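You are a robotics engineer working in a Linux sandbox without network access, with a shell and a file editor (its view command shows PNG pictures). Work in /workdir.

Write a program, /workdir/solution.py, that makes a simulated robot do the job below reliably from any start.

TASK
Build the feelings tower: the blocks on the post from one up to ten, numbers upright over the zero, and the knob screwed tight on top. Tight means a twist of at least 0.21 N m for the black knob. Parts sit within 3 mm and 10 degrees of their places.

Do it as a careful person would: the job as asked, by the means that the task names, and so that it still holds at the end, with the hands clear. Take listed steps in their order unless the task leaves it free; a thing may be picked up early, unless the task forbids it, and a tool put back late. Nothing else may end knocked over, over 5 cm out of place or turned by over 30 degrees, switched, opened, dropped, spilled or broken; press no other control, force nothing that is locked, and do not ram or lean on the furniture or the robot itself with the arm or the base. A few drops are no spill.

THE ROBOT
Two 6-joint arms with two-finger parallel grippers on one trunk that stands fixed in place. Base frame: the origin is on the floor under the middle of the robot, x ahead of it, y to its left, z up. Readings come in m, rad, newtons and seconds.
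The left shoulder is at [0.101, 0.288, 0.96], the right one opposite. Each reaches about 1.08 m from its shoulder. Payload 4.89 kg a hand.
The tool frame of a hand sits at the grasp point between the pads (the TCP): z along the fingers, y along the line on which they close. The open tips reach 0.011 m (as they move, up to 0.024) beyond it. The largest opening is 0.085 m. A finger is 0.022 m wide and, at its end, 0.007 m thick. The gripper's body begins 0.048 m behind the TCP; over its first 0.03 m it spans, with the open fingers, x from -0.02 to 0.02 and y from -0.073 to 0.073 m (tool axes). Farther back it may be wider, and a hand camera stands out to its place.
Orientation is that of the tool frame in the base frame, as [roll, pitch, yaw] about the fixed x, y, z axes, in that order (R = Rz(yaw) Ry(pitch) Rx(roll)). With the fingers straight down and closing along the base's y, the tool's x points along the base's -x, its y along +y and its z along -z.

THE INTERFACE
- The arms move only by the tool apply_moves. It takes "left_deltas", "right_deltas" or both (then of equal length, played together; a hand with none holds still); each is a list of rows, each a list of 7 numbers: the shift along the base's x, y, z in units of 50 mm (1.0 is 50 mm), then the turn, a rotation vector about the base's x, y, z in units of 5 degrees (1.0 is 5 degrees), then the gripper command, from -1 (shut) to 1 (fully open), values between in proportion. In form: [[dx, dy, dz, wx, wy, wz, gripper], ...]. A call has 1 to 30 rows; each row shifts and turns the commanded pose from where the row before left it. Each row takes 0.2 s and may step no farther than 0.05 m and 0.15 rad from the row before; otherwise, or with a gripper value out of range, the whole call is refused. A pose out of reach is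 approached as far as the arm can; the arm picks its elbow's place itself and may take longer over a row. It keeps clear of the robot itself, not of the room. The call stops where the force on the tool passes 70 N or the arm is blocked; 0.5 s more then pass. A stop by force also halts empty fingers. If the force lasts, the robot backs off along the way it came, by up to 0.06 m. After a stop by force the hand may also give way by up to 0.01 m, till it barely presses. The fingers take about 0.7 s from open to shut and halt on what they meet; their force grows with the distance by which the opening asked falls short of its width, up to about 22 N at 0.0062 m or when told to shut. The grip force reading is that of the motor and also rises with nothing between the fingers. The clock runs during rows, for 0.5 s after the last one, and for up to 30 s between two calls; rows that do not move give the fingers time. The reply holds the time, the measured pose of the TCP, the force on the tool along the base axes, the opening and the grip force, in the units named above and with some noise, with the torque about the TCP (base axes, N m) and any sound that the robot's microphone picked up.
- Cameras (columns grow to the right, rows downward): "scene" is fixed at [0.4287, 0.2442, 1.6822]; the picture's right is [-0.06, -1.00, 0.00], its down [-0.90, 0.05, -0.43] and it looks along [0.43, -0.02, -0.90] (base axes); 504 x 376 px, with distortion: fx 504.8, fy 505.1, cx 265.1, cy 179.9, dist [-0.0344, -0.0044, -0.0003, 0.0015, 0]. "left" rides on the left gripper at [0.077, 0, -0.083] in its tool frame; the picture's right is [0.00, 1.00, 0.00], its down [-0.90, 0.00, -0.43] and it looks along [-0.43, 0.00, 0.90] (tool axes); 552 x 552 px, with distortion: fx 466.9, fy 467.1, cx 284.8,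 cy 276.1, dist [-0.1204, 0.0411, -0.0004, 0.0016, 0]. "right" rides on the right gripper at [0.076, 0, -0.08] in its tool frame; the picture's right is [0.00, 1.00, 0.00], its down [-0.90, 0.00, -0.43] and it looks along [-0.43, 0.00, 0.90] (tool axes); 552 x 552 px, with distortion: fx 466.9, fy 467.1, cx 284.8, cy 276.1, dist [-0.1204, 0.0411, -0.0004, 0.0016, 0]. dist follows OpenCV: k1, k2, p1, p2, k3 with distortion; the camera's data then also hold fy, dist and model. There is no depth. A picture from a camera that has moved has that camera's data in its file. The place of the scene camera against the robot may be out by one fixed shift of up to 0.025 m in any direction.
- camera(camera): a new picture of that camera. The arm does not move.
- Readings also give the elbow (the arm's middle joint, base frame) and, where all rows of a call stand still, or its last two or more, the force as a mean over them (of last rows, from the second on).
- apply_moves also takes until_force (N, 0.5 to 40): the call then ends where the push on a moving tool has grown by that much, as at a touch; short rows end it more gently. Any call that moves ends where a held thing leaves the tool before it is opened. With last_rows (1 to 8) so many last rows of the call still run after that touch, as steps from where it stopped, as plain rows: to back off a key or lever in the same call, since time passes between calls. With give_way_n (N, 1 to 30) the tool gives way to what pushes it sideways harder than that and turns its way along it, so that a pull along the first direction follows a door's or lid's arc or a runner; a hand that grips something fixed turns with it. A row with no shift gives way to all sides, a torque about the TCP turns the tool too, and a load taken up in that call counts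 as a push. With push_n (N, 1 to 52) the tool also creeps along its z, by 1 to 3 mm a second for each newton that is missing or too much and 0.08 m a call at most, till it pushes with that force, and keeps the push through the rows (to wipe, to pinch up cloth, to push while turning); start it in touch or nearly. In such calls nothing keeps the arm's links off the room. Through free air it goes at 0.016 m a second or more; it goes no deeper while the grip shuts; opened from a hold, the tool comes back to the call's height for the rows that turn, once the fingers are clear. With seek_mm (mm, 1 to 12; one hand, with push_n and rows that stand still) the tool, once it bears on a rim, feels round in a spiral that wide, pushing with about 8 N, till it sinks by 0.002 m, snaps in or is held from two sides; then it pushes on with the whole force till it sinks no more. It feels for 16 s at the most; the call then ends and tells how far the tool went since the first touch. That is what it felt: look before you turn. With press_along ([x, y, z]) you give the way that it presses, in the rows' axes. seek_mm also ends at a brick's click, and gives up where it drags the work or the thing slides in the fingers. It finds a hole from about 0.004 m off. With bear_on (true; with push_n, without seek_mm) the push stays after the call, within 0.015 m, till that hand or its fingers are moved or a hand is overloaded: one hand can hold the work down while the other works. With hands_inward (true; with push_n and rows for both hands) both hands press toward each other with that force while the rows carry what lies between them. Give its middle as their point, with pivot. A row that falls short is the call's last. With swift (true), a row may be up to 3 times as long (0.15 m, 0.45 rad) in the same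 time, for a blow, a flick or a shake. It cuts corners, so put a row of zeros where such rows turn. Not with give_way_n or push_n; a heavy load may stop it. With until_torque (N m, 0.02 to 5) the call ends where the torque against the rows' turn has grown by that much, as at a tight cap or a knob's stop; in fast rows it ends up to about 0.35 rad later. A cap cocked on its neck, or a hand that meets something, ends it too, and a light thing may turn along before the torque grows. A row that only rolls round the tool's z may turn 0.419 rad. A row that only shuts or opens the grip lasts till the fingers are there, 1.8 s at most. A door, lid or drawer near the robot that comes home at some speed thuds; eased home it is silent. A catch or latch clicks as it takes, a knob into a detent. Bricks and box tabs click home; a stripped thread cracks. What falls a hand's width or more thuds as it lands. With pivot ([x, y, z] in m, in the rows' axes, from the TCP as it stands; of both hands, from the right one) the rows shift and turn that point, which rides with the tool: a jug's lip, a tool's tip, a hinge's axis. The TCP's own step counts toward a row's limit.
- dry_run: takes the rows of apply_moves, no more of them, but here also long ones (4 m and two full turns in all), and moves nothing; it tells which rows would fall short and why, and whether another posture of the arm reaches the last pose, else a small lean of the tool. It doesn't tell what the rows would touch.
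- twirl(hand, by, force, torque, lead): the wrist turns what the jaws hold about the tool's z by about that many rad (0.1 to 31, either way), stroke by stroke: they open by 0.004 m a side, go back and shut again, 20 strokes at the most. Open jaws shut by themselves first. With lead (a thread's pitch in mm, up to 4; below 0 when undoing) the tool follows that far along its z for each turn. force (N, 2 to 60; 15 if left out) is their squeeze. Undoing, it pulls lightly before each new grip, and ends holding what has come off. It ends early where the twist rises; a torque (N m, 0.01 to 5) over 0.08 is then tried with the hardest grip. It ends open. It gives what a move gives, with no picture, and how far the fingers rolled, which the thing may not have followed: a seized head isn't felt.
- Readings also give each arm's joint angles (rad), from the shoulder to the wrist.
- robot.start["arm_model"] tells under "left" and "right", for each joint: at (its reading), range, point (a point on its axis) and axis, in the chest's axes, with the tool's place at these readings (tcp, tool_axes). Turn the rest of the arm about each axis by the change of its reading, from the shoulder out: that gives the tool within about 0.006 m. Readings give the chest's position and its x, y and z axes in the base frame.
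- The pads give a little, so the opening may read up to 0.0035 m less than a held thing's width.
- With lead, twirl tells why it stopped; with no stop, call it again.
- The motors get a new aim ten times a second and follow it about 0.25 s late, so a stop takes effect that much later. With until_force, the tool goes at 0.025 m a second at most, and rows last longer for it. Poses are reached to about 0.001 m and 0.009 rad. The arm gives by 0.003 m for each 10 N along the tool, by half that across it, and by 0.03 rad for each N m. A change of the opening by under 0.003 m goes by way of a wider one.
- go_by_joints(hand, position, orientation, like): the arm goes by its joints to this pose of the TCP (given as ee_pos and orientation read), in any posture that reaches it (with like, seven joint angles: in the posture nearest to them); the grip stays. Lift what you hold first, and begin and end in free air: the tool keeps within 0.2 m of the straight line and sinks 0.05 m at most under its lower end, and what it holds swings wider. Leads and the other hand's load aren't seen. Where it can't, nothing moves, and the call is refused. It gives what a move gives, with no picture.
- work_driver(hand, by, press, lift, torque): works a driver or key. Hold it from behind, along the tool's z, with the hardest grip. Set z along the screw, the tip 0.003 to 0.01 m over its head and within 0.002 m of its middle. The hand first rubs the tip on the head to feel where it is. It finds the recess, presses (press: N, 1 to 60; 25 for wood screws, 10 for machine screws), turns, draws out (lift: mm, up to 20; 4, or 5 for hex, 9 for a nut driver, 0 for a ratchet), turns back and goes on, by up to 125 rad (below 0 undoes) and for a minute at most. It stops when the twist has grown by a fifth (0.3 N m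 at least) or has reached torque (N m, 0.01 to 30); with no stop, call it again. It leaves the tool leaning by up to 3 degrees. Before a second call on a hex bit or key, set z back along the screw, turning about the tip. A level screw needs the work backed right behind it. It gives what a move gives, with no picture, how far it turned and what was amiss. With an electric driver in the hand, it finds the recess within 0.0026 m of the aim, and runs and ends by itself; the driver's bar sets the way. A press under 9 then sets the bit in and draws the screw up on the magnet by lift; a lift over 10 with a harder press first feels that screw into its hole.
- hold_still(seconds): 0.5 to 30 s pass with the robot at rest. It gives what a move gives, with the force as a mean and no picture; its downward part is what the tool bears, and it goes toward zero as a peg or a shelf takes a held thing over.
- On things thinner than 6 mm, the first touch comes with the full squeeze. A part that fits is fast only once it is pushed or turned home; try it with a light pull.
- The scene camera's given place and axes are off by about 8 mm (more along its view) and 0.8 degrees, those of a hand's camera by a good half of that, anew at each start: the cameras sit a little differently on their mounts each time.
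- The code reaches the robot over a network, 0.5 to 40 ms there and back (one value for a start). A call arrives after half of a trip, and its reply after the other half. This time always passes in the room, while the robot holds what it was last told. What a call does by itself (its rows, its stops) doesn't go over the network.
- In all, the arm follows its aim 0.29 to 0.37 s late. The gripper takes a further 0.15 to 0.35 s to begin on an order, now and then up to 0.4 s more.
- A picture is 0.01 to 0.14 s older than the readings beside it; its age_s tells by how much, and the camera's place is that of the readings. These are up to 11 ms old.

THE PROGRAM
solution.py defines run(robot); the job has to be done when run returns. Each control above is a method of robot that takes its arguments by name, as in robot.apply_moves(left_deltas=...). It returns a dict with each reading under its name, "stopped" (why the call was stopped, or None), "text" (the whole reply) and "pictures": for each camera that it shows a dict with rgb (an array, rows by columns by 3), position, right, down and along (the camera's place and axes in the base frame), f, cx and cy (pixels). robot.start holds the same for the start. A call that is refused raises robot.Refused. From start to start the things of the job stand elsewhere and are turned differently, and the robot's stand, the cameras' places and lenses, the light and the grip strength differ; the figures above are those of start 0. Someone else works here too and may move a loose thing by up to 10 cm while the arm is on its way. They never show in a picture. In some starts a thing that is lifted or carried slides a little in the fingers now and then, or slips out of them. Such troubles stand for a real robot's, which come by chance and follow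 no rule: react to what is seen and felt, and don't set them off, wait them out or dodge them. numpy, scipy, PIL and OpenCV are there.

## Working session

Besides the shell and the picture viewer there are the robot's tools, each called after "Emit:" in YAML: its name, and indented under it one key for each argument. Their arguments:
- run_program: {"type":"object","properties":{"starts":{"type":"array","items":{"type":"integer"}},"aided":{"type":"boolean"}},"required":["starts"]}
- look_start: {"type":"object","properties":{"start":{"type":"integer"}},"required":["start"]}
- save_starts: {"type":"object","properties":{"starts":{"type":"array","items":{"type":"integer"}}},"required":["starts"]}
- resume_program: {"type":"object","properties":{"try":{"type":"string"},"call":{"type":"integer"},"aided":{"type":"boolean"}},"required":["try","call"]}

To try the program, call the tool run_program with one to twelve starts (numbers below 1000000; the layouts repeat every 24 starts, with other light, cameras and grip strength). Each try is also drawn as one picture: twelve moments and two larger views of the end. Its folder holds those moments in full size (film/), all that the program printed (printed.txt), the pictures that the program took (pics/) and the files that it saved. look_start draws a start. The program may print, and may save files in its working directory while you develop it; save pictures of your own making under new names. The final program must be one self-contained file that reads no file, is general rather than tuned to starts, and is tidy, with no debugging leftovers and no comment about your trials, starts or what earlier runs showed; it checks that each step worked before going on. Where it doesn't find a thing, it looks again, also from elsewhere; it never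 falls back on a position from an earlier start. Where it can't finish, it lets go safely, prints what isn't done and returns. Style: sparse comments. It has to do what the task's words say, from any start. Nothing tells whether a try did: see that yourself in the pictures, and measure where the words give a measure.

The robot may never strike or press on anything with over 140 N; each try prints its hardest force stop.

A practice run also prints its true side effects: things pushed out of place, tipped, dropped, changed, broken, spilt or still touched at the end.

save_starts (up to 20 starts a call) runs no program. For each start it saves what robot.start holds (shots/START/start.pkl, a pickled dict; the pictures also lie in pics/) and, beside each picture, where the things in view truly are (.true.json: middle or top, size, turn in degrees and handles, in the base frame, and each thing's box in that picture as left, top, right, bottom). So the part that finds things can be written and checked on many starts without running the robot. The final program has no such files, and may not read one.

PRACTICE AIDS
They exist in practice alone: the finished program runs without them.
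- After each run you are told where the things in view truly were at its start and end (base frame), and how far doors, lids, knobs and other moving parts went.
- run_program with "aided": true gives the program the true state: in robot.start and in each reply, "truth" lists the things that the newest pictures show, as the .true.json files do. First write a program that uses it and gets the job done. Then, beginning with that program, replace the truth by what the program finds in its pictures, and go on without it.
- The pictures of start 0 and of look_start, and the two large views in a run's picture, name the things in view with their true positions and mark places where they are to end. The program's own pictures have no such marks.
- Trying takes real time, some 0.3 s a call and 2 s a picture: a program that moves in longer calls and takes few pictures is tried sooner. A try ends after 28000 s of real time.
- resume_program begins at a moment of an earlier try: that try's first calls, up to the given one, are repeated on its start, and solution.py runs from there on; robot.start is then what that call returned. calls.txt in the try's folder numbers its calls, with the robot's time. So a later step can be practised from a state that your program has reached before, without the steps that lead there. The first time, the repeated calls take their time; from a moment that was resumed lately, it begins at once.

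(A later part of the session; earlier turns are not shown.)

```bash
cd /workdir && cat src/b_see.py
```

```text
# ---------------------------------------------------------------- seeing

class Picture:
    """A white-balanced picture; mount is the shared correction of its camera's place."""

    def __init__(self, data, mount, gain, blockers=()):
        self.raw = data["rgb"]
        self.mount = mount
        self.blockers = list(blockers)
        self.given_eye = np.array(data["position"], float)
        self.given_axes = Rotation.from_matrix(
            np.array([data["right"], data["down"], data["along"]], float).T).as_matrix()
        self.focal = np.array([data["f"], data.get("fy", data["f"])])
        self.middle = np.array([data["cx"], data["cy"]])
        self.dist = np.array(data.get("dist", np.zeros(5)), float)
        self.balance(gain)

    def balance(self, gain):
        self.rgb = (self.raw * gain).astype(np.float32)
        self.maps = {}

    @property
    def eye(self):
        return self.given_eye + self.given_axes @ self.mount[:3]

    @property
    def axes(self):
        return self.given_axes @ turn(self.mount[3:])

    def project(self, points):
        local = (points - self.eye) @ self.axes
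        depth = np.maximum(local[..., 2], 1e-4)
        x, y = local[..., 0] / depth, local[..., 1] / depth
        k1, k2, p1, p2, k3 = self.dist
        r = x * x + y * y
        bounded = np.minimum(r, 1.2)
        scale = 1 + bounded * (k1 + bounded * (k2 + bounded * k3))
        bent = np.stack([x * scale + 2 * p1 * x * y + p2 * (r + 2 * x * x),
                         y * scale + 2 * p2 * x * y + p1 * (r + 2 * y * y)], -1)
        return np.where(r[..., None] < 4, bent * self.focal + self.middle, -1e3)

    def shows(self, points, others=(), border=5):
        pixels = self.project(points)
        shown = ((pixels > border) & (pixels < np.array(self.raw.shape[1::-1]) - 1 - border)).all(-1)
        for box in [*self.blockers, *others]:
            shown[shown] = ~box.hides(self.eye, points[shown])
        return shown

    def sample(self, pixels):
        pixels = pixels.astype(np.float32)
        return cv2.remap(self.rgb, pixels[..., 0], pixels[..., 1], cv2.INTER_LINEAR,
                         borderMode=cv2.BORDER_REPLICATE)

    def table_map(self, height):
        """The picture laid onto the level plane at that height, and where it is valid."""
        key = round(height, 4)
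        if key not in self.maps:
            points = map_point(np.moveaxis(np.indices(MAP_SHAPE), 0, -1), height)
            valid = self.shows(points[::4, ::4].copy()).astype(np.uint8)
            valid = cv2.erode(valid, np.ones((2, 2), np.uint8)).repeat(4, 0).repeat(4, 1)
            self.maps[key] = self.sample(self.project(points)), valid > 0
        return self.maps[key]


MAP_ORIGIN, MAP_CELL, MAP_SHAPE = np.array([0.52, -0.26]), 0.0015, (440, 760)


def map_point(cells, height):
    flat = MAP_ORIGIN + np.asarray(cells) * MAP_CELL
    return np.concatenate([flat, np.full(flat.shape[:-1] + (1,), height)], -1)


def map_cell(points, eye, height):
    """Where points seen from eye fall on the map at that height."""
    reach = (height - eye[2]) / np.minimum(points[..., 2:] - eye[2], -1e-3)
    return (eye[:2] + (points[..., :2] - eye[:2]) * reach - MAP_ORIGIN) / MAP_CELL


def white_gain(images):
    """Channel gains that make the table grey and of a set brightness."""
    pixels = np.concatenate([image[:image.shape[0] * 3 // 5:3, ::3].reshape(-1, 3) for image in images])
    logs = np.log(pixels[(pixels.min(1) > 25) & (pixels.max(1) < 240)].astype(float))
    cast = logs - logs.mean(1, keepdims=True)
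    middle = np.median(cast, 0)
    for spread in (0.15, 0.08):
        near = np.abs(cast - middle).max(1) < spread
        middle = np.median(cast[near], 0)
    return 100 / np.exp(middle + np.median(logs[near].mean(1)))


def ramp(value, low, high):
    return np.clip((value - low) / (high - low), 0, 1)


def colour_of(name, rgb):
    """How well each pixel fits the colour of a block or of the stand's wood, from 0 to 1."""
    hsv = cv2.cvtColor(rgb.reshape(1, -1, 3), cv2.COLOR_RGB2HSV).reshape(rgb.shape)
    hue, saturation, value = np.moveaxis(hsv, -1, 0)
    if name == "stand":
        wanted, span = 31, 13
        strong = ramp(saturation, 0.14, 0.3) * (1 - ramp(saturation, 0.6, 0.72))
    else:
        wanted, span = BLOCK_HUES[name - 1], BLOCK_HUE_SPANS[name - 1]
        least = 0.53 if name in (6, 7) else 0.36 if name in (5, 8, 9) else 0.25
        strong = ramp(saturation, least - 0.07, least + 0.07)
    off = np.abs((hue - wanted + 180) % 360 - 180)
    return strong * (1 - ramp(off, 0.8 * span, 1.3 * span)) * ramp(saturation * value, 3, 8)


def outline(part, picture, spacing):
    """Points on the part's silhouette (in its own axes) and the outward normals in the picture."""
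    bevel = BEVELS.get(part.name, BEVELS["block"])
    core = part.shape * (1 - bevel / part.half)
    local = (part.to_base(core) - picture.eye) @ picture.axes
    if local[:, 2].min() < 0.02:
        return np.zeros((0, 3)), np.zeros((0, 2))
    flat = (local[:, :2] / local[:, 2:] * picture.focal).astype(np.float32)
    ring = cv2.convexHull(flat, returnPoints=False)[:, 0]
    eye = (picture.eye - part.centre) @ part.axes
    points, alongs = [np.zeros((0, 3))], [np.zeros((0, 3))]
    for a, b in zip(ring, np.roll(ring, -1)):
        edge, ray = core[b] - core[a], (core[a] + core[b]) / 2 - eye
        out = np.cross(edge, ray)
        out /= np.linalg.norm(out)
        cut = 0.0
        if part.name != "knob":
            # A face that shows only as a sliver blurs into the edge behind it.
            facing = (np.abs(edge) < 1e-9) & (eye * np.sign(core[a]) > part.half - bevel)
            shown = np.abs(2 * part.half * out)[(np.abs(edge) < 1e-9) & ~facing].sum()
            if shown * picture.focal[0] / np.linalg.norm(ray) < 4.5:
                continue
            cut = (0.005 if part.name == "stand" else 0.0015) / np.linalg.norm(edge)
        count = int(np.clip(np.linalg.norm(flat[b] - flat[a]) * (1 - 2 * cut) / spacing + 0.7, 0, 40))
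        shares = cut + (1 - 2 * cut) * (np.arange(count) + 0.5) / max(count, 1)
        points.append(core[a] + shares[:, None] * edge + bevel * out)
        alongs.append(np.tile(edge * 0.01, (count, 1)))
    points, along = np.concatenate(points), np.concatenate(alongs)
    along = picture.project(part.to_base(points + along)) - picture.project(part.to_base(points))
    along /= np.linalg.norm(along, axis=1, keepdims=True) + 1e-12
    return points, along[:, ::-1] * [1, -1]


class Sighting:
    """The edges of a part that a picture shows within reach pixels of where they are expected."""

    def __init__(self, part, picture, reach, others=()):
        self.picture = picture
        points, normals = outline(part, picture, 3.0)
        shown = picture.shows(part.to_base(points), [box for box in others if box is not part])
        self.in_view = shown.mean() if len(points) >= 12 else 0.0
        self.expected = int(shown.sum())
        self.points, self.normals = points[shown], normals[shown]
        self.pixels = picture.project(part.to_base(self.points))
        self.contrast = np.zeros(0)
        if self.expected:
            self._measure(part, reach)

    def _measure(self, part, reach):
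        steps = np.arange(-reach - 4, reach + 4.1, 0.5)
        line = self.pixels[:, None] + steps[:, None] * self.normals[:, None]
        side = self.normals[:, None, ::-1] * [1, -1]
        rgb = sum(self.picture.sample(line + k * side) for k in (-1, 0, 1)) / 3
        knob = part.name == "knob"
        signal = -np.log(rgb.mean(-1) + 4) if knob else colour_of(part.name, rgb)
        drop = ndimage.correlate1d(signal, np.r_[np.ones(5), 0, -np.ones(5)] / 5, axis=1)[:, 8:-8]
        liked = np.minimum(drop, 0.9) + 0.05 * drop - 0.15 * np.abs(steps[8:-8]) / reach
        best = liked.argmax(1)
        rows = np.arange(len(best))
        contrast = drop[rows, best]
        window = rgb[rows[:, None], best[:, None] + np.arange(2, 15)]
        if not knob:
            window = window - 0.7 * window.mean(-1, keepdims=True)
        inner, outer = window[:, :3].mean(1, keepdims=True), window[:, -3:].mean(1, keepdims=True)
        share = ((window - outer) * (inner - outer)).sum(-1) / (((inner - outer) ** 2).sum(-1) + 1e-6)
        shift = 0.5 * (share[:, 2:-2].sum(1) - 4.5)
        good = (contrast > (0.12 if knob else 0.4)) & (np.abs(shift) < 2)
        self.pixels = (self.pixels + (steps[8 + best] + shift)[:, None] * self.normals)[good]
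        self.points, self.normals, self.contrast = self.points[good], self.normals[good], contrast[good]

    def misses(self, part):
        return ((self.picture.project(part.to_base(self.points)) - self.pixels) * self.normals).sum(1)

    def tolerance(self, part):
        return 1.0 + 0.0004 * self.picture.focal[0] / np.linalg.norm(part.centre - self.picture.eye)

    def hits(self, part):
        return int((np.abs(self.misses(part)) < self.tolerance(part)).sum())

    def equations(self, part, softness):
        """Weighted misses and their slopes for a shift and turn of the part and of the camera."""
        picture, points = self.picture, part.to_base(self.points)
        here = picture.project(points)
        slope = np.stack([((picture.project(points + 1e-5 * axis) - here) * self.normals).sum(1) / 1e-5
                          for axis in np.eye(3)], 1)
        misses = ((here - self.pixels) * self.normals).sum(1)
        weight = (1 + (misses / softness) ** 2) ** -0.5 * min(1.0, (40 / max(len(points), 1)) ** 0.5)
        own = np.hstack([slope, np.cross(points - part.centre, slope)])
        camera = -np.hstack([slope @ picture.axes, np.cross(points - picture.eye, slope) @ picture.axes])
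        return weight * misses, weight[:, None] * own, weight[:, None] * camera


ON_TABLE = np.eye(6)[:, [0, 1, 5]]
FREE = np.eye(6)


def nudge(part, step):
    part.centre = part.centre + step[:3]
    part.axes = turn(step[3:]) @ part.axes


def fit(part, pictures, freedom=ON_TABLE, reaches=(8, 4, 2), others=()):
    """Moves the part onto its edges; gives the share of the expected edge points that fit."""
    damping = freedom.T @ np.diag([1e4] * 3 + [20.0] * 3) @ freedom
    for reach in reaches:
        sightings = [Sighting(part, picture, reach, others) for picture in pictures]
        sightings = [s for s in sightings if s.in_view > 0.2]
        if sum(len(s.points) for s in sightings) < 10:
            return 0.0, sightings
        for softness in (reach / 2, reach / 4, 0.6):
            misses, slopes, _ = map(np.concatenate, zip(*[s.equations(part, softness) for s in sightings]))
            slopes = slopes @ freedom
            nudge(part, freedom @ np.linalg.solve(slopes.T @ slopes + damping, -slopes.T @ misses))
    return sum(s.hits(part) for s in sightings) / sum(s.expected for s in sightings), sightings


def calibrate(mount, table, tracks):
    """Adjusts a camera's mount, the table's height and the parts to all (part, sightings)."""
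    size = 7 + 3 * len(tracks)
    prior = np.array([1e4] * 3 + [2e3] * 3 + [1e3] + [1e2, 1e2, 1.0] * len(tracks))
    for softness in (8, 4, 2, 1, 0.6, 0.6):
        normal, pull = np.diag(prior), np.zeros(size)
        pull[:6] = -prior[:6] * mount
        for i, (part, sightings) in enumerate(tracks):
            index = np.r_[:7, 7 + 3 * i:10 + 3 * i]
            for sighting in sightings:
                misses, own, camera = sighting.equations(part, softness)
                slopes = np.hstack([camera, own[:, [2, 0, 1, 5]]])
                normal[np.ix_(index, index)] += slopes.T @ slopes
                pull[index] -= slopes.T @ misses
        step = np.linalg.solve(normal, pull)
        mount += step[:6]
        table += step[6]
        for i, (part, _) in enumerate(tracks):
            nudge(part, ON_TABLE @ step[7 + 3 * i:10 + 3 * i] + step[6] * FREE[2])
    return table


def likeness(name, picture, height):
    """A map of how much each cell looks like the part."""
    rgb, valid = picture.table_map(height)
    if name != "knob":
        return colour_of(name, rgb) * valid
    grey = cv2.GaussianBlur(np.log(rgb.max(-1) + 4), (0, 0), 1)
    around = cv2.morphologyEx(grey, cv2.MORPH_CLOSE, cv2.getStructuringElement(cv2.MORPH_ELLIPSE, (33, 33)))
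    return ramp(around - grey, 0.15, 0.5) * valid


def guesses(name, picture, table, any_side=False):
    """Poses on the table at which the part's silhouette covers a patch of its colour."""
    model = Part(name)
    height = table + model.rise()
    like, valid = likeness(name, picture, height), picture.table_map(height)[1]
    cell = 3 if name == "stand" else 1
    votes = ((2 * like - 0.8) * valid).astype(np.float32)[::cell, ::cell]
    across = 2 * model.half[1] / MAP_CELL / cell
    pad = int(4 * np.linalg.norm(model.half) / MAP_CELL / cell)
    padded = np.pad(votes, pad)
    density = cv2.blur(like.astype(np.float32)[::cell, ::cell], (int(across), int(across)))
    found = []
    for _ in range(6 if name == "knob" else 3):
        peak = np.array(np.unravel_index(density.argmax(), density.shape))
        if density.max() < 0.3:
            break
        cv2.circle(density, peak[::-1].tolist(), int(1.3 * across), 0, -1)
        patch = padded[peak[0]:peak[0] + 2 * pad, peak[1]:peak[1] + 2 * pad]
        for side in model.resting_axes()[:3 if any_side else 1]:
            best = None
            for yaw in np.arange(0, 180, 180 if name == "knob" and side[2, 2] > 0.9 else 7.5) * DEG:
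                part = model.at(map_point(peak * cell, 0), yawed(yaw) @ side)
                part.centre[2] = table + part.rise()
                ring = map_cell(part.to_base(part.shape), picture.eye, height) / cell
                low = np.floor(ring.min(0))
                stamp = np.zeros(np.minimum(np.ceil(ring.max(0) - low) + 1, 2 * pad).astype(int), np.float32)
                cv2.fillConvexPoly(stamp, cv2.convexHull(((ring - low)[:, ::-1] * 16).astype(np.int32)), 1, shift=4)
                cover = cv2.matchTemplate(patch, stamp, cv2.TM_CCORR)
                if best is None or cover.max() > best[0]:
                    place = np.array(np.unravel_index(cover.argmax(), cover.shape)) + peak - pad
                    part.centre[:2] += (place - low) * cell * MAP_CELL
                    best = cover.max(), cover.max() / stamp.sum(), part
            if best[1] > 0.3:
                found.append(best[2])
    return found


def track_of(name, pictures, table):
    """The part and its sightings in the pictures of a camera that is not yet calibrated, or None."""
    found = []
    for picture in pictures:
        for part in guesses(name, picture, table):
            share, sightings = fit(part, [picture])
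            if share > 0.6 and sightings[0].in_view > 0.6:
                found.append((share, part, picture))
    if not found:
        return None
    groups = [[b for b in found if np.linalg.norm(a[1].centre - b[1].centre) < 0.025] for a in found]
    group = max(groups, key=lambda members: sum(member[0] ** 3 for member in members))
    best = max(group, key=lambda member: member[0])[1]
    fits = [fit(best.at(part.centre), [picture]) for _, part, picture in group]
    return best, [sighting for share, sightings in fits if share > 0.6 for sighting in sightings]


def ink(part, picture, middle, along, across, others=()):
    """Amount of print on a patch of a face (own axes; along x across points out), None if unseen."""
    normal = part.axes @ np.cross(along, across)
    view = picture.eye - part.to_base(middle)
    facing = normal @ view / np.linalg.norm(normal) / np.linalg.norm(view)
    detail = facing * picture.focal[0] / np.linalg.norm(view) * 0.001
    u, v = (np.linspace(-1, 1, int(2 * np.linalg.norm(axis) / 0.0005) + 1) for axis in (along, across))
    points = part.to_base(middle + u[:, None, None] * along + v[None, :, None] * across)
    others = [box for box in others if box is not part]
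    if detail < 0.55 or picture.shows(points[::3, ::3].copy(), others).mean() < 0.85:
        return None
    grey = np.log(picture.sample(picture.project(points)).mean(-1) + 4)
    kernel = np.ones((9, 9), np.uint8)
    dark = part.name in (4, 5, 6, 7, "stand")
    strokes = cv2.morphologyEx(grey, cv2.MORPH_BLACKHAT if dark else cv2.MORPH_TOPHAT, kernel)
    return float(np.sort(strokes.ravel())[-strokes.size // 4:].mean()), detail


def prints_of(part):
    """The patches that carry print: (middle, along, across) in the part's own axes."""
    (x, y, z), (ex, ey, ez) = part.half, np.eye(3)
    if part.name == "stand":
        return [(np.array([0, -0.035, z]), 0.045 * ex, 0.006 * ey)]
    return [(np.array([x - 0.0068, 0.0085 - y, z]), 0.005 * ex, 0.0065 * ey),
            (np.array([0, -y, 0]), 0.006 * ex, 0.007 * ez)]


def read_print(part, pictures, others=()):
    """Turns the part, among the poses that look alike, so that its print is where it is seen.

    Gives the lead of the best pose over the next one."""
    flips = [np.eye(3), np.diag([-1.0, -1, 1])]
    if part.is_block:
        flips += [flip @ np.diag([1.0, -1, -1]) for flip in flips]
    if part.name == 1 and abs(part.axes[2, 2]) > 0.9:
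        flips += [flip @ yawed(np.pi / 2) for flip in flips]
    scores = []
    for flip in flips:
        trial, score = part.at(part.centre, part.axes @ flip), 0.0
        for patch in prints_of(part):
            seen = [ink(trial, picture, *patch, [b for b in others if b is not part]) for picture in pictures]
            seen = np.array([s for s in seen if s])
            if len(seen):
                score += np.average(np.clip(seen[:, 0] / 0.16 - 1, -1, 1), weights=seen[:, 1] ** 2)
        scores.append(score)
    scores[0] += 0.05
    order = np.argsort(-np.array(scores))
    part.axes = part.axes @ flips[order[0]]
    return scores[order[0]] - scores[order[1]]


def log_slopes(picture, height, axis, gap):
    """Step of each colour's logarithm across gap cells of a map, zero where it is not valid."""
    rgb, valid = picture.table_map(height)
    logs = cv2.GaussianBlur(np.log(rgb + 4), (0, 0), 0.7)
    valid = cv2.erode(valid.astype(np.uint8), np.ones((2 * gap + 3,) * 2, np.uint8))
    return (np.roll(logs, -gap, axis) - np.roll(logs, gap, axis)) * valid[..., None]


def find_wall(pictures, table):
    """The y of the table's left edge, where the wall stands."""
    score = np.zeros(MAP_SHAPE[1])
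    rows = slice(*((np.array([0.62, 1.0]) - MAP_ORIGIN[0]) / MAP_CELL).astype(int))
    for picture in pictures:
        slopes = log_slopes(picture, table, 1, 1)[rows]
        sharp = slopes - (np.roll(slopes, 3, 1) + np.roll(slopes, -3, 1)) / 2
        tint = sharp[..., 1] - sharp[..., ::2].mean(-1)
        for signal, cap in ((sharp.mean(-1), 0.06), (tint, 0.02)):
            pieces = np.clip(signal, -cap, cap)[:240].reshape(6, 40, -1).mean(1) / cap
            score += np.abs(pieces).mean(0) ** 2
    ys = MAP_ORIGIN[1] + np.arange(MAP_SHAPE[1]) * MAP_CELL
    score[ys < 0.5] = 0
    return ys[score.argmax()]


def find_speaker(pictures, table):
    """The tall white box beside the work, by the four edges of its top."""
    half = int(round(SPEAKER_SIZE[0] / 2 / MAP_CELL))
    edges = np.zeros((4,) + MAP_SHAPE)
    for picture in pictures:
        for axis in (0, 1):
            step = np.clip(log_slopes(picture, table + SPEAKER_SIZE[2], axis, 2).mean(-1), -0.3, 0.3)
            step = ndimage.uniform_filter1d(step, 2 * half - 6, axis=1 - axis)
            edges[2 * axis] += np.roll(step, half, axis)
            edges[2 * axis + 1] -= np.roll(step, -half, axis)
    score = edges.mean(0) + edges.min(0)
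    cell = np.unravel_index(score.argmax(), MAP_SHAPE)
    return Box(map_point(cell, table + SPEAKER_SIZE[2] / 2), np.eye(3), SPEAKER_SIZE)


def find_sheet(pictures, table):
    """The instruction sheet that leans behind the work, by its bright lower edge."""
    step = sum(np.clip(log_slopes(picture, table, 0, 3).mean(-1), -0.1, 0.25) for picture in pictures)
    rows, columns = np.indices(MAP_SHAPE).astype(np.float32)
    length, best = int(0.42 / MAP_CELL), (-np.inf,)
    for slant in np.arange(-0.3, 0.3, 0.01):
        sheared = cv2.remap(step, columns, rows + np.float32(slant) * (columns - MAP_SHAPE[1] / 2), cv2.INTER_LINEAR)
        score = ndimage.uniform_filter1d(sheared, length, axis=1, mode="constant")
        score[:int((0.92 - MAP_ORIGIN[0]) / MAP_CELL)] = 0
        best = max(best, (score.max(), slant, *np.unravel_index(score.argmax(), MAP_SHAPE)))
    _, slant, row, column = best
    foot = map_point([row + slant * (column - MAP_SHAPE[1] / 2), column], table)
    axes = yawed(-np.arctan(slant)) @ turn([0, 20 * DEG, 0])
    return Box(foot + axes @ [0.098, 0, 0.14], axes, (0.2, 0.46, 0.34))
```

```bash
cd /workdir && cat src/c_plan.py
```

```text
# ---------------------------------------------------------------- planning
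# A pose is (x, y, z, azimuth, tilt, lean): the fingers tilt from straight down toward the
# azimuth, and without lean they close along a level line.

UPPER_ARM, FOREARM, WRIST_SIDE, WRIST_LINK, HAND_LENGTH = 0.425, 0.392, 0.134, 0.100, 0.242
STRETCH_LIMIT, ROLL_LIMIT = 0.812, 163 * DEG
CAMERA_PLACE, CAMERA_ALONG = np.array([0.077, 0, -0.083]), np.array([-0.43, 0, 0.9])
METRIC = np.array([1, 1, 1, 0.12, 0.25, 0.25])
MOUNTING_TILTS = np.array([38, 35, 43]) * DEG
OTHER_TILTS = np.array([0, 8, -8, 16, -16, 24, -24, 31, -31, 40, -40, 50, -50]) * DEG
WIDEST, FINGER_ROOM, LOOK_HEIGHT = 0.085, 0.016, 0.06


def tool_axes(poses):
    angles = np.asarray(poses)[..., 3:]
    (cos, level, even), (sin, tilt, lean) = np.moveaxis([np.cos(angles), np.sin(angles)], -1, 1)
    x = np.stack([-cos * level, -sin * level, -tilt], -1)
    y = np.stack([-sin, cos, 0 * cos], -1)
    z = np.stack([cos * tilt, sin * tilt, -level], -1)
    even, lean = even[..., None], lean[..., None]
    return np.stack([x, even * y + lean * z, even * z - lean * y], -1)


def aimed(azimuth, tilt):
    return tool_axes([0, 0, 0, azimuth, tilt, 0])


def shifted(poses, shift):
    return poses + np.r_[shift, 0, 0, 0]


def raised(poses, height):
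    return shifted(poses, height * UP)


def withdrawn(pose):
    return shifted(pose, -0.075 * tool_axes(pose)[:, 2])


def stood_back(pose):
    return shifted(pose, -(0.09 if pose[4] > 0.2 else 0.03) * heading(pose[3]))


def between(start, end, step):
    count = int(np.linalg.norm((end - start) * METRIC) / step) + 2
    return start + np.linspace(0, 1, count)[:, None] * (end - start)


def tip_reach(opening):
    """How far the fingertips stand beyond the TCP."""
    return np.sqrt(0.0572 ** 2 - (opening / 2 - 0.0049) ** 2) - 0.0325


def hand_balls(opening):
    """The gripper and its camera as rows of (x, y, z, radius) in tool axes."""
    tip, pad = tip_reach(opening), opening / 2
    knuckle = min(0.045 + 0.32 * pad, 0.055)
    half = [(x, pad + 0.004, tip - 0.004, 0.0045) for x in (-0.007, 0.007)]
    half += [(x, pad + 0.006, tip - back, 0.0075) for x in (-0.005, 0.005) for back in (0.014, 0.026)]
    half += [(0, pad + 0.007, tip - 0.04, 0.011), (0, pad + 0.017, tip - 0.05, 0.015),
             (0, (pad + 0.017 + knuckle) / 2, tip / 2 - 0.064, 0.016), (0, knuckle, -0.078, 0.016),
             (0, 0.022, -0.07, 0.024), (0.079, 0.006, -0.092, 0.013), (0.085, 0.006, -0.104, 0.013)]
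    middle = [(0, 0, -0.07, 0.024), (0.055, 0, -0.105, 0.018), (-0.036, 0, -0.1, 0.023)]
    middle += [(0, 0, z, 0.041) for z in (-0.11, -0.135, -0.16, -0.19)]
    return np.vstack([half, np.array(half) * [1, -1, 1, 1], middle])


class Arm:
    def __init__(self, start, hand):
        self.side = 1 if hand == "left" else -1
        self.base = (np.array(start["chest position"])
                     + np.array(start["arm_model"][hand]["point"][0]) @ np.array(start["chest axes"]))

    def bearing(self, points):
        """The azimuth of the arm's plane when its wrist is at these points."""
        x, y = points[..., 0] - self.base[0], points[..., 1] - self.base[1]
        return np.arctan2(y, x) + self.side * np.arcsin(WRIST_SIDE / np.maximum(np.hypot(x, y), 0.2))

    def unwound(self, poses):
        """The poses with their azimuths within the wrist's range."""
        poses = np.array(poses, float)
        bearing = self.bearing(poses[..., :3] - HAND_LENGTH * tool_axes(poses)[..., 2])
        poses[..., 3] = bearing + wrap(poses[..., 3] - bearing)
        return poses

    def pose_of(self, position, axes):
        azimuth, tilt = np.arctan2(-axes[1, 0], -axes[0, 0]), np.arcsin(-axes[2, 0])
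        level = aimed(azimuth, tilt)
        return self.unwound([*position, azimuth, tilt, np.arctan2(*axes[:, 1] @ level[:, :0:-1])])

    def balls(self, poses, hand):
        """Centres and radii of balls that cover hand and arm, and which poses are in reach."""
        axes = tool_axes(poses)
        along = axes[..., 2]
        wrist = poses[:, :3] - HAND_LENGTH * along
        bearing = self.bearing(wrist)
        ahead = np.stack([np.cos(bearing), np.sin(bearing), 0 * bearing], 1)
        left = np.cross(UP, ahead)
        link = np.cross(along, left)
        link /= np.linalg.norm(link, axis=1, keepdims=True)
        knee, out = wrist - WRIST_LINK * link, self.side * left
        end = knee + WRIST_SIDE * out
        far, high = ((end - self.base) * ahead).sum(1), end[:, 2] - self.base[2]
        stretch = np.hypot(far, high)
        bend = (UPPER_ARM ** 2 + stretch ** 2 - FOREARM ** 2) / (2 * UPPER_ARM * stretch)
        slope = np.arctan2(high, far) + np.arccos(np.clip(bend, -1, 1))
        elbow = self.base + UPPER_ARM * (np.cos(slope)[:, None] * ahead + np.sin(slope)[:, None] * UP)
        arm = [wrist - 0.02 * along, wrist + 0.01 * along, *(knee + k * link for k in (-0.01, 0.025, 0.06)),
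               *(end + k * out for k in (-0.106, -0.076, -0.046, -0.016, 0.013)),
               *(end + k * (elbow - end) for k in (0.09, 0.18, 0.27, 0.36, 0.48, 0.6, 0.8)), elbow]
        centres = np.concatenate([poses[:, None, :3] + hand[:, :3] @ axes.transpose(0, 2, 1), np.stack(arm, 1)], 1)
        radii = np.r_[hand[:, 3], [0.043] * (len(arm) - 1), 0.065]
        reached = ((stretch < STRETCH_LIMIT) & (far > 0.2) & (along[:, 2] < -0.4)
                   & (np.abs(poses[:, 3] - bearing) < ROLL_LIMIT))
        return centres, radii, reached


class Hold:
    """Where a part sits in the hand."""

    def __init__(self, part, position, axes):
        self.part = part.at((part.centre - position) @ axes, axes.T @ part.axes)
        self.width = 2 * (np.abs(self.part.axes[1]) @ part.half if part.is_block else KNOB_RADIUS)
        self.opening = min(self.width + FINGER_ROOM, WIDEST)

    def placed(self, pose):
        axes = tool_axes(pose)
        return self.part.at(pose[:3] + axes @ self.part.centre, axes @ self.part.axes)

    def balls(self):
        grid = np.array(list(itertools.product((-1, 0, 1), (-1, 0, 1), (0,))))
        return np.c_[self.part.to_base(grid * (self.part.half - 0.007)), np.full(9, 0.009)]

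    def pose_for(self, face, centre, azimuth):
        """The pose that puts the part's centre there, with that face (own axes) on top."""
        up = self.part.axes @ face
        tilt = np.arctan2(-up[0], -up[2])
        return np.r_[centre - aimed(azimuth, tilt) @ self.part.centre, azimuth, tilt, 0]


class Scene:
    """What is known of the table."""

    def __init__(self):
        self.table = 0.73
        self.loose = {}
        self.stacked = 0
        self.stand = self.speaker = self.sheet = self.wall = None

    def seat(self, name):
        """The part at its place in the tower."""
        height = STUD_TOP if name == "knob" else BASE_TOP + BLOCK_HEIGHT * (name - 0.5)
        return Part(name).at([*self.stand.centre[:2], self.table + height], self.stand.axes)

    def post(self):
        centre = [*self.stand.centre[:2], self.table + (BASE_TOP + STUD_TOP) / 2]
        return Box(centre, self.stand.axes, (POST_WIDTH, POST_WIDTH, STUD_TOP - BASE_TOP))

    def tower(self):
        return [self.post(), *map(self.seat, range(1, self.stacked + 1))] if self.stand else []

    def things(self):
        """Everything that can hide a part."""
        return [box for box in (*self.loose.values(), self.stand, self.speaker, *self.tower()) if box]

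    def obstacles(self, without=None):
        """Pairs of a box and the distance to keep from it."""
        def upright(x, y, height):
            return Box([np.mean(x), np.mean(y), self.table], np.eye(3), (np.ptp(x), np.ptp(y), 2 * height))

        pairs = [(part, 0.003) for name, part in self.loose.items() if name != without]
        pairs += [(box, 0.0 if i else 0.004) for i, box in enumerate(self.tower())]
        pairs += [(self.stand, 0.001), (self.sheet, 0.006)]
        if self.wall:
            door_handle = Box([0.44, self.wall, 1.02], np.eye(3), (0.16, 0.07, 0.14))
            pairs += [(upright((-1, 2), (self.wall + 0.005, 2), 2), 0.012), (door_handle, 0.01)]
        if self.speaker:
            # The sound desk: speakers and deck in a row, their card behind, the plugs in front.
            x, y, _ = self.speaker.centre
            pairs += [(upright((x - 0.035, x + 0.035), (-1, y + 0.035), SPEAKER_SIZE[2]), 0.005),
                      (upright((x + 0.12, 2), (-1, y - 0.05), 0.3), 0.005),
                      (upright((x - 0.186, x - 0.1), (-1, y + 0.017), 0.016), 0.003),
                      (upright((x - 0.22, x), (-1, y - 0.058), 0.016), 0.003)]
        return [pair for pair in pairs if pair[0]]

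    def grid(self, xs, right, left, step):
        """Points of the table from right of the speaker's middle to left short of the wall."""
        ys = np.arange(self.speaker.centre[1] + right, self.wall - left, step)
        return np.array(list(itertools.product(np.arange(*xs, step), ys, [self.table + 0.01])))


class Planner:
    """Plans for one arm in the scene as it is now, leaving out the part that is being handled."""

    def __init__(self, scene, arm, without=None, other_arm=None):
        self.scene, self.arm, self.other_arm = scene, arm, other_arm
        boxes, self.margins = zip(*scene.obstacles(without))
        self.halves = np.array([box.half for box in boxes])
        self.turns = np.hstack([box.axes for box in boxes])
        self.middles = np.array([box.centre @ box.axes for box in boxes])
        self.random = np.random.default_rng(0)

    def distance(self, points):
        """From each point to the nearest obstacle, less its margin."""
        over = np.abs((points @ self.turns).reshape(points.shape[:-1] + (-1, 3)) - self.middles) - self.halves
        outside = np.maximum(over, 0)
        apart = np.sqrt((outside * outside).sum(-1)) + np.minimum(over.max(-1), 0)
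        return (apart - self.margins).min(-1)

    def room(self, poses, opening, hold=None, floor=-0.012):
        """The clearance to spare at each pose, below zero where it cannot be taken."""
        hand = hand_balls(opening)
        if hold:
            hand = np.vstack([hand, hold.balls()])
        centres, radii, reached = self.arm.balls(np.atleast_2d(poses), hand)
        room = np.full(len(reached), -1.0)
        for i in np.array_split(np.flatnonzero(reached), 1 + len(reached) // 100) if reached.any() else ():
            height = centres[i, :, 2] - self.scene.table
            apart = np.minimum(self.distance(centres[i]), height - np.where(radii > 0.01, max(floor, 0.004), floor))
            if self.other_arm:
                to_arm = cdist(centres[i].reshape(-1, 3), self.other_arm[0]) - self.other_arm[1] - 0.015
                apart = np.minimum(apart, to_arm.min(1).reshape(apart.shape))
            room[i] = (apart - radii).min(1)
        return room

    def column_room(self, poses, opening, height=LOOK_HEIGHT):
        """The clearance on the way down to each pose from that height above it."""
        columns = np.concatenate([raised(poses, h) for h in np.linspace(0, height, 4)])
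        return self.room(columns, opening).reshape(4, -1).min(0)

    def route(self, start, goal, opening, hold=None):
        """Corners of a short free path, or None."""
        ends = np.array([start, goal])
        tight = self.room(ends, opening, hold, 0.012) - 0.001
        if tight[1] < -0.5:
            return None
        tight = tight.clip(min=-0.02)

        def free(poses):
            apart = np.linalg.norm((poses[:, None] - ends) * METRIC, axis=2)
            wanted = np.maximum((tight + slope * apart).min(1), np.minimum(0.3 * apart.min(1) - 0.02, 0))
            wanted = wanted.clip(max=0.025 if slope > 0.1 else 0.012)
            return (self.room(poses, opening, hold, 0.012) > wanted) | (apart[:, 0] < 0.015)

        for slope, count in ((0.2, 80), (0.05, 200), (0.0, 400)):
            if free(between(start, goal, 0.012)).all():
                return [goal]
            nodes = self._waypoints(start, goal, count)
            nodes = np.vstack([ends, nodes[free(nodes)]])
            apart = cdist(nodes * METRIC, nodes * METRIC)
            queue, paths = [(0.0, 0.0, 0, 0)], {}
            for _ in range(6 * count):
                if not queue:
                    break
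                _, length, node, parent = heapq.heappop(queue)
                if node in paths or (node and not free(between(nodes[parent], nodes[node], 0.012)).all()):
                    continue
                paths[node] = paths[parent] + [nodes[node]] if node else []
                if node == 1:
                    return paths[node]
                for other in np.r_[1, np.argsort(apart[node] + 0.6 * apart[1])[:25]]:
                    so_far = length + apart[node, other] + 0.02
                    heapq.heappush(queue, (so_far + 1.3 * apart[other, 1], so_far, other, node))
        return None

    def _waypoints(self, start, goal, count):
        top = self.scene.table + STUD_TOP + 0.06
        near = [raised(shifted(end, -back * tool_axes(end)[:, 2]), lift) for end in (start, goal)
                for back in (0, 0.05, 0.1) for lift in (0.01, 0.06, max(top - end[2], 0.03))]
        loose = start + self.random.uniform(size=(count, 6)) * (goal - start)
        loose += self.random.normal(size=(count, 6)) * [0.06, 0.06, 0, 0.4, 0.2, 0]
        loose[:, 2] = self.random.uniform(min(start[2], goal[2]), max(start[2], goal[2], top) + 0.05, count)
        return np.vstack([near, loose])

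    def view(self, start, points, weights, opening, hold=None, earlier=()):
        """A free pose from which the camera sees most of the points, or None."""
        count = 500
        targets = points[self.random.choice(len(points), count, p=weights / weights.sum())]
        poses = np.zeros((count, 6))
        poses[:, 3] = self.arm.bearing(targets) + self.random.uniform(-150, 150, count) * DEG
        poses[:, 4] = self.random.uniform(-35, 30, count) * DEG
        axes = tool_axes(poses)
        ray = CAMERA_ALONG + self.random.uniform([-0.1, -0.25, 0], [0.3, 0.25, 0], (count, 3))
        sight = CAMERA_PLACE + ray * self.random.uniform(0.2, 0.4, (count, 1))
        poses[:, :3] = targets - np.einsum("nij,nj->ni", axes, sight)
        free = self.room(poses, opening, hold, 0.03) > 0.02
        tall = [box for box in (self.scene.speaker, self.scene.sheet, *self.scene.tower()) if box]
        best = (0.0, None)
        for pose, turned in list(zip(poses[free], axes[free]))[:120]:
            eye = pose[:3] + turned @ CAMERA_PLACE
            local = (points - eye) @ turned
            depth = local @ CAMERA_ALONG
            down = local @ np.cross(CAMERA_ALONG, [0, 1, 0])
            seen = ((np.abs(local[:, 1]) < 0.46 * depth) & (down > -0.46 * depth)
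                    & (down < (0.0 if hold else 0.15) * depth) & (depth < 0.45))
            for box in tall:
                seen[seen] = ~box.hides(eye, points[seen], 0.006)
            value = weights @ seen / weights.sum() * (1 - 0.4 * np.linalg.norm((pose - start) * METRIC))
            value *= min([1.0] + [0.3 + 6 * np.linalg.norm(eye - other) for other in earlier])
            best = max(best, (value, pose), key=lambda option: option[0])
        return best[1]

    def grasp(self, part, azimuth, tilt):
        """The pose with the fingertips at the part's centre, or deeper where the table allows."""
        axes = aimed(azimuth, tilt)
        depth = min((part.half[2] - 0.002 - 0.011 * abs(np.sin(tilt))) / np.cos(tilt), 0.008)
        if part.axes[2, 2] < 0.9:
            depth = min(depth, 0.0)
        reach = tip_reach(min(Hold(part, part.centre, axes).width, WIDEST))
        return self.arm.unwound([*part.centre + (depth - reach) * axes[:, 2], azimuth, tilt, 0])

    def azimuths(self, part):
        """The azimuths at which the fingers meet the part squarely."""
        if not part.is_block and abs(part.axes[2, 2]) > 0.9:
            return self.arm.bearing(part.centre) + np.arange(-150, 151, 15) * DEG
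        level = [np.cross(UP, part.axes[:, 2])]
        if part.is_block:
            level = [axis for axis in part.axes.T if abs(axis[2]) < 0.4]
        return [np.arctan2(-sign * axis[0], sign * axis[1]) for axis in level for sign in (1, -1)]

    def grasps(self, part, tilts):
        """Free grasps of a lying part as (pose, hold), the easiest first."""
        found = []
        for azimuth in self.azimuths(part):
            poses = np.array([self.grasp(part, azimuth, tilt) for tilt in tilts])
            holds = [Hold(part, pose[:3], tool_axes(pose)) for pose in poses]
            ease = np.abs(poses[:, 3] - self.arm.bearing(part.centre)) + 3 * np.abs(poses[:, 4] - tilts[0])
            rooms = self.column_room(poses, holds[0].opening)
            if holds[0].width < WIDEST - 0.008:
                found += [grasp for grasp in zip(rooms.clip(max=0.012) - 0.002 * ease, rooms, poses, holds)
                          if grasp[1] > 0]
        return [grasp[2:] for grasp in sorted(found, key=lambda grasp: -grasp[0])]

    def mounting(self, hold):
        """The poses that seat the held part in the tower and that hold it over the post, or None."""
        seat = self.scene.seat(hold.part.name)
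        if abs(hold.part.axes[1, 2]) > 0.3:
            return None
        closing = seat.axes @ hold.part.axes[1]
        azimuth = np.arctan2(-closing[0], closing[1]) if seat.is_block else self.arm.bearing(seat.centre)
        pose = self.arm.unwound(hold.pose_for(UP, seat.centre, azimuth))
        if not (25 * DEG < pose[4] < 55 * DEG if seat.is_block else abs(pose[4]) < 3 * DEG):
            return None
        hover = raised(pose, self.scene.table + STUD_TOP + 0.008 + seat.half[2] - seat.centre[2])
        poses = [between(stood_back(hover), hover, 0.03)]
        if seat.is_block:
            poses += [between(pose, hover, 0.03), between(pose, withdrawn(pose), 0.03)]
        return (pose, hover) if self.room(np.vstack(poses), hold.opening).min() > -0.001 else None

    def direct_grasp(self, part):
        """The best grasp with which the part can go straight into the tower, or None."""
        if part.axes[2, 2] < 0.9:
            return None
        grasps = self.grasps(part, MOUNTING_TILTS if part.is_block else [0.0])
        return next((grasp for grasp in grasps if self.mounting(grasp[1])), None)

    def best_grasp(self, part):
        """A grasp that leads to the tower, at once or by way of laying the part down anew."""
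        direct = self.direct_grasp(part)
        if direct:
            return direct
        grasps = self.grasps(part, OTHER_TILTS)
        if part.axes[2, 2] > 0.9:
            grasps = grasps[:8]
        plan = grasps and self.laying([hold for _, hold in grasps], part.centre)
        return grasps[plan[0]] if plan else None

    def spots(self, part, near):
        """Places on the table where the part can lie in any turn, the nearest first."""
        spots = self.scene.grid((0.67, 0.92), 0.1, 0.09, 0.02)
        room = self.distance(spots) - np.linalg.norm(part.half)
        cost = np.linalg.norm(spots[:, :2] - near[:2], axis=1) - 2 * np.minimum(room, 0.035)
        chosen = []
        for i in np.argsort(cost):
            if room[i] > 0.008 and all(np.linalg.norm(spots[i] - other) > 0.045 for other in chosen):
                chosen.append(spots[i])
        return chosen

    def laying(self, holds, near):
        """(Index of a hold, pose) that lays the part down a step nearer to the tower, or None.

        Best is face up and ready for a direct grasp; next, on its side with its face to the arm."""
        part, middle = holds[0].part, np.array([0.7, self.scene.stand.centre[1]])
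        for aim, spots in (("ready", self.spots(part, near)[:16]), ("facing", self.spots(part, middle)[:8]),
                           ("any", self.spots(part, middle))):
            for spot, (index, hold) in itertools.product(spots, enumerate(holds)):
                for pose in self._laying_poses(hold, spot, aim):
                    laid = hold.placed(pose)
                    if (aim == "any" or aim == "ready" and self.direct_grasp(laid)
                            or aim == "facing" and laid.axes[:, 2] @ heading(self.arm.bearing(spot)) < -0.9):
                        return index, pose
        return None

    def _laying_poses(self, hold, spot, aim):
        across = hold.part.axes[1]
        side = np.cross(np.eye(3)[np.abs(across).argmax()] if hold.part.is_block else across, UP)
        sides = [sign * side / np.linalg.norm(side) for sign in (1, -1)] if abs(across[2]) < 0.3 else []
        if aim == "any" and not sides:
            sides = [sign * axis for axis in np.eye(3)[:2] for sign in (1, -1)]
        upright = -(hold.part.axes @ UP)[2] > np.cos(54 * DEG)
        faces = {"ready": [UP], "facing": [] if upright else sides, "any": [UP, *sides, -UP]}[aim]
        for face in faces:
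            up = hold.part.axes @ face
            if abs(up[1]) < 0.3 and -up[2] > np.cos(54 * DEG):
                centre = np.r_[spot[:2], self.scene.table + (hold.part.shape @ face).max()]
                offsets = sorted(np.arange(-160, 161, 20) * DEG, key=abs)
                poses = self.arm.unwound([hold.pose_for(face, centre, self.arm.bearing(spot) + k) for k in offsets])
                yield from poses[self.column_room(poses, hold.opening) > 0.004]

    def dragging(self, part):
        """(Pose, opening, shift) with which a fingertip draws a part to where it can be grasped, or None."""
        shifts = [length * heading(angle) for length in (0.04, 0.06, 0.08, 0.1) for angle in np.arange(0, 360, 15) * DEG]
        options = []
        for shift in shifts:
            moved = part.at(part.centre + shift)
            swept = np.array([part.to_base(part.shape * [1, 1, 0]) + k * shift for k in (0.1, 0.4, 0.7, 1)])
            if moved.centre[0] > 0.66 and self.distance(swept).min() > min(self.distance(swept[0]).min(), 0.004) - 0.001:
                turned = [moved.at(moved.centre, yawed(a * DEG) @ part.axes) for a in (-15, 0, 15)]
                ways = [len(self.grasps(other, OTHER_TILTS)) for other in turned]
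                options += [(min(*ways, 3) + 0.1 * min(sum(ways), 12) - 15 * np.linalg.norm(shift), shift)] * any(ways)
        options.sort(key=lambda option: -option[0])
        best = (-0.003, None)
        for share, (_, shift) in itertools.product((1, 0.5, 0.25), options[:3]):
            for opening in (0.0, WIDEST):
                room, pose = self._fingertip(part, share * shift, opening)
                best = max(best, (room, (pose, opening, share * shift)), key=lambda option: option[0])
            if best[0] > 0.003:
                break
        return best[1]

    def _fingertip(self, part, shift, opening):
        """The roomiest pose with the lowest corner of a fingertip near the middle of the part's top."""
        limits = np.array([160 * DEG, 62 * DEG, 50 * DEG, 0.007, 0.007])
        tries = self.random.uniform(-1, 1, (1500, 5))
        corners = np.array([(x, y, tip_reach(opening)) for x in (-0.009, 0.009)
                            for y in (-opening / 2 - 0.004, opening / 2 + 0.004)])
        for spread in (0.15, 0.1, 0.07, 0.04, 0.02, 0):
            values = tries * limits
            poses = np.c_[values[:, 3:], np.zeros(len(tries)), values[:, :3]]
            poses[:, 3] += self.arm.bearing(part.centre)
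            tips = corners @ tool_axes(poses).transpose(0, 2, 1)
            poses[:, :3] += part.centre + (part.rise() - 0.002) * UP - tips[np.arange(len(tips)), tips[..., 2].argmin(1)]
            room = self.room(poses, opening)
            order = np.argsort(-room)[:150]
            for move in (0.025 * UP, shift / 2, shift, shift + 0.025 * UP):
                room[order] = np.minimum(room[order], self.room(shifted(poses[order], move), opening))
            value = room.clip(max=0.01) - 0.001 * np.abs(tries[:, 1:]).sum(1)
            order = order[np.argsort(-value[order])[:20]]
            near = tries[order].repeat(15, 0) + self.random.normal(0, spread, (300, 5)) * [0.4, 1, 1, 3, 3]
            tries = np.vstack([tries[order], near.clip(-1, 1)])
        return room[order[0]], poses[order[0]]
```

```bash
cd /workdir && cat src/d_hand.py dev/dbg.py dev/lib.py dev/tr.py
```

```text
# ---------------------------------------------------------------- moving

class Hand:
    """One arm of the robot. Every move starts from the measured pose, so errors do not add up."""

    def __init__(self, robot, name):
        self.robot, self.name = robot, name
        self.arm = Arm(robot.start, name)
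        self.reply = robot.start
        self.opening = WIDEST
        self.hold = None

    def read(self, key):
        return np.array(self.reply[f"{self.name}_{key}"])

    @property
    def pose(self):
        return self.arm.pose_of(self.read("ee_pos"), Rotation.from_euler("xyz", self.read("orientation")).as_matrix())

    @property
    def width(self):
        return float(self.read("grip_width"))

    def balls(self):
        centres, radii, _ = self.arm.balls(self.pose[None], hand_balls(self.width))
        return centres[0, radii > 0.01], radii[radii > 0.01]

    def fingers(self):
        pose, axes = self.pose, tool_axes(self.pose)
        return [Box(pose[:3] + axes @ [0, side * (self.width / 2 + 0.016), tip_reach(self.width) - 0.048],
                    axes, (0.03, 0.032, 0.1)) for side in (-1, 1)]

    def row(self, start=None, end=None):
        grip = np.clip(2 * self.opening / WIDEST - 1, -1, 1)
        if start is None:
            return [0.0] * 6 + [float(grip)]
        twist = turn_of(tool_axes(end) @ tool_axes(start).T)
        return np.r_[(end - start)[:3] / 0.05, twist / (5 * DEG), grip].tolist()

    def play(self, rows, **options):
        """Runs the rows; tells whether they ran to their end."""
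        for first in range(0, len(rows), 30):
            self.reply = self.robot.apply_moves(**{f"{self.name}_deltas": rows[first:first + 30]}, **options)
            if self.hold and self.width < self.hold.width - 0.008:
                raise Slipped(self.hold.part)
            if self.reply["stopped"]:
                return False
        return True

    def move(self, *corners, step=0.04, **options):
        rows, here = [], self.pose
        for corner in corners:
            change = corner - here
            count = int(max(np.linalg.norm(change[:3]) / step, np.abs(change[3:]).sum() / 0.135)) + 1
            path = here + np.linspace(0, 1, count + 1)[:, None] * change
            rows += [self.row(*pair) for pair in zip(path, path[1:])] + [self.row()]
            here = corner
        return self.play(rows, **options)

    def feel(self, goal, force):
        """Moves slowly till the goal or a touch; tells whether it touched."""
        return not self.move(goal, step=0.01, until_force=force)

    def settle(self, goal, tolerance=0.0006):
        for _ in range(3):
            if np.linalg.norm((goal - self.pose) * [1, 1, 0.5, 0.04, 0.04, 0.04]) > tolerance:
                self.move(goal)

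    def grip(self, opening):
        self.opening = opening
        self.play([self.row()])

    def force(self):
        self.play([self.row()] * 3)
        return self.read("mean force")


# ---- development wrapper: records every call and prints a trace
import pickle, time, traceback, functools
TRACE = []
def say(*a):
    line = '%6.1f ' % CLOCK[0] + ' '.join(str(x) for x in a)
    TRACE.append(line)
CLOCK = [0.0]
def fmt(x):
    if isinstance(x, Part): return '%s%s yaw %.0f up %.2f' % (x.name, (x.centre * 1e3).round(1).tolist(), x.yaw / DEG, x.axes[2, 2])
    if isinstance(x, np.ndarray) and x.shape == (6,): return '(%s|%s)' % (' '.join('%.1f' % v for v in x[:3] * 1e3), ' '.join('%.1f' % v for v in x[3:] / DEG))
    if isinstance(x, Picture): return 'pic%d' % x.number
    if isinstance(x, Hold): return 'hold%s' % (x.part.centre * 1e3).round(1).tolist()
    if isinstance(x, (tuple, list)): return '[' + ' '.join(fmt(y) for y in x[:6]) + ']'
    if isinstance(x, np.ndarray): return str(x.round(3).tolist()) if x.size < 7 else 'array'
    if isinstance(x, float): return '%.4g' % x
    return 'fn' if callable(x) else str(x)
DEPTH = [0]
def traced(cls, name, after=None, before=False):
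    f = getattr(cls, name)
    @functools.wraps(f)
    def g(self, *a, **k):
        if before: say(' ' * DEPTH[0] + '> ' + name, *map(fmt, a))
        DEPTH[0] += 1; t0 = time.process_time()
        try: r = f(self, *a, **k)
        finally: DEPTH[0] -= 1
        if not before: say(' ' * DEPTH[0] + name, *map(fmt, a), '->', fmt(r), after(self, *a) if after else '', '' if time.process_time() - t0 < 2 else 'cpu%.0f' % (time.process_time() - t0))
        return r
    setattr(cls, name, g)
for n in ('pick', 'drag', 'lay_down', 'thread', 'screw', 'search', 'hold_stand', 'survey'):
    traced(Job, n, before=True)
traced(Job, 'detect'); traced(Job, 'seated'); traced(Job, 'twirl', lambda j, *a: fmt(j.hand.pose) + ' rolled %s' % j.hand.reply.get('fingers rolled'))
traced(Job, 'confirm', lambda j, n, p: fmt(j.known(n)) + ' share %.2f' % LASTFIT[0])
traced(Job, 'inspect', lambda j: fmt(j.hand.hold) + ' ' + fmt(j.hand.hold.placed(j.hand.pose)) + ' share %.2f' % LASTFIT[0])
traced(Hand, 'feel', lambda h, *a: fmt(h.pose) + ' F %s' % h.read('force').tolist()); traced(Hand, 'force'); traced(Hand, 'grip', lambda h, *a: h.width)
traced(Planner, 'best_grasp'); traced(Planner, 'dragging'); traced(Planner, 'route')
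LASTFIT = [0.0]
_fit = fit
def fit(*a, **k):
    r = _fit(*a, **k); LASTFIT[0] = r[0]; return r
_read = read_print
def read_print(part, *a):
    r = _read(part, *a); say(' ' * DEPTH[0] + 'print', fmt(part), 'lead %.2f' % r); return r
_init = Picture.__init__
def _numbered(self, data, *a, **k):
    _init(self, data, *a, **k); self.number = data.get('number', -1)
Picture.__init__ = _numbered
class Recorder:
    def __init__(self, robot):
        self.robot, self.start, self.Refused = robot, robot.start, robot.Refused
        self.log = [('start', {}, self.slim(robot.start))]
    def slim(self, o):
        o = dict(o)
        if o.get('pictures'): o['pictures'] = {c: {k: v for k, v in p.items() if k != 'rgb'} for c, p in o['pictures'].items()}
        return o
    def __getattr__(self, name):
        def call(**k):
            o = getattr(self.robot, name)(**k)
            for p in (o.get('pictures') or {}).values(): p['number'] = len(self.log)
            self.log.append((name, k, self.slim(o))); CLOCK[0] = o.get('time_s', CLOCK[0])
            odd = [x for x in o if not x.startswith(('left_', 'right_', 'chest', 'stopped', 'stops so')) and x not in ('text', 'time_s', 'pictures', 'truth', 'fingers rolled', 'strokes')]
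            if odd: say('!! call', len(self.log) - 1, [(x, o[x]) for x in odd])
            if o.get('stopped') and 'as much as was asked' not in o['stopped']: say('!! call', len(self.log) - 1, o['stopped'])
            return o
        return call
_job_init = Job.__init__
JOBS = []
def _keep(self, robot):
    _job_init(self, robot); JOBS.append(self)
Job.__init__ = _keep
_run, _print = run, print
def print(*a):
    say('PRINT', *a); _print('%.0f' % CLOCK[0], *a)
def run(robot, save=True):
    r = Recorder(robot); t0 = time.process_time()
    try: _run(r)
    except Exception:
        say(traceback.format_exc()); _print(traceback.format_exc()[-500:])
        if not save: raise
    finally:
        s = JOBS[-1].scene
        say('room', s.wall, s.speaker and s.speaker.centre.round(3), s.sheet and s.sheet.to_base(np.array([-.098, 0, -.14])).round(3), 'table', s.table, (JOBS[-1].mount * 1e3).round(1))
        _print('calls', len(r.log), 'cpu %.0f' % (time.process_time() - t0), 'odd', sum('!!' in x for x in TRACE))
        if save:
            pickle.dump(r.log, open('log.pkl', 'wb')); open('trace.txt', 'w').write('\n'.join(TRACE) + '\n')
import glob
exec(''.join(open(f).read() for f in sorted(glob.glob('/workdir/src/[a-z]_*.py'))))
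import json,pickle,glob,numpy as np
W='one two three four five six seven eight nine ten'.split()
def truth(s):
    T={}
    for c in ['scene','left','right']:
        for t in json.load(open(f'/workdir/shots/{s%24}/pics/000_{c}.true.json'))['things']: T[t['name']]=t
    D={i+1:T[f'number {w} block'] for i,w in enumerate(W)}; D['knob']=T['black knob']; D['stand']=T['tower stand']
    return D
def survey(d):
    return [(t,o['pictures'][c],l) for t,c,o,l in pickle.load(open(d+'/log.pkl','rb'))]
```

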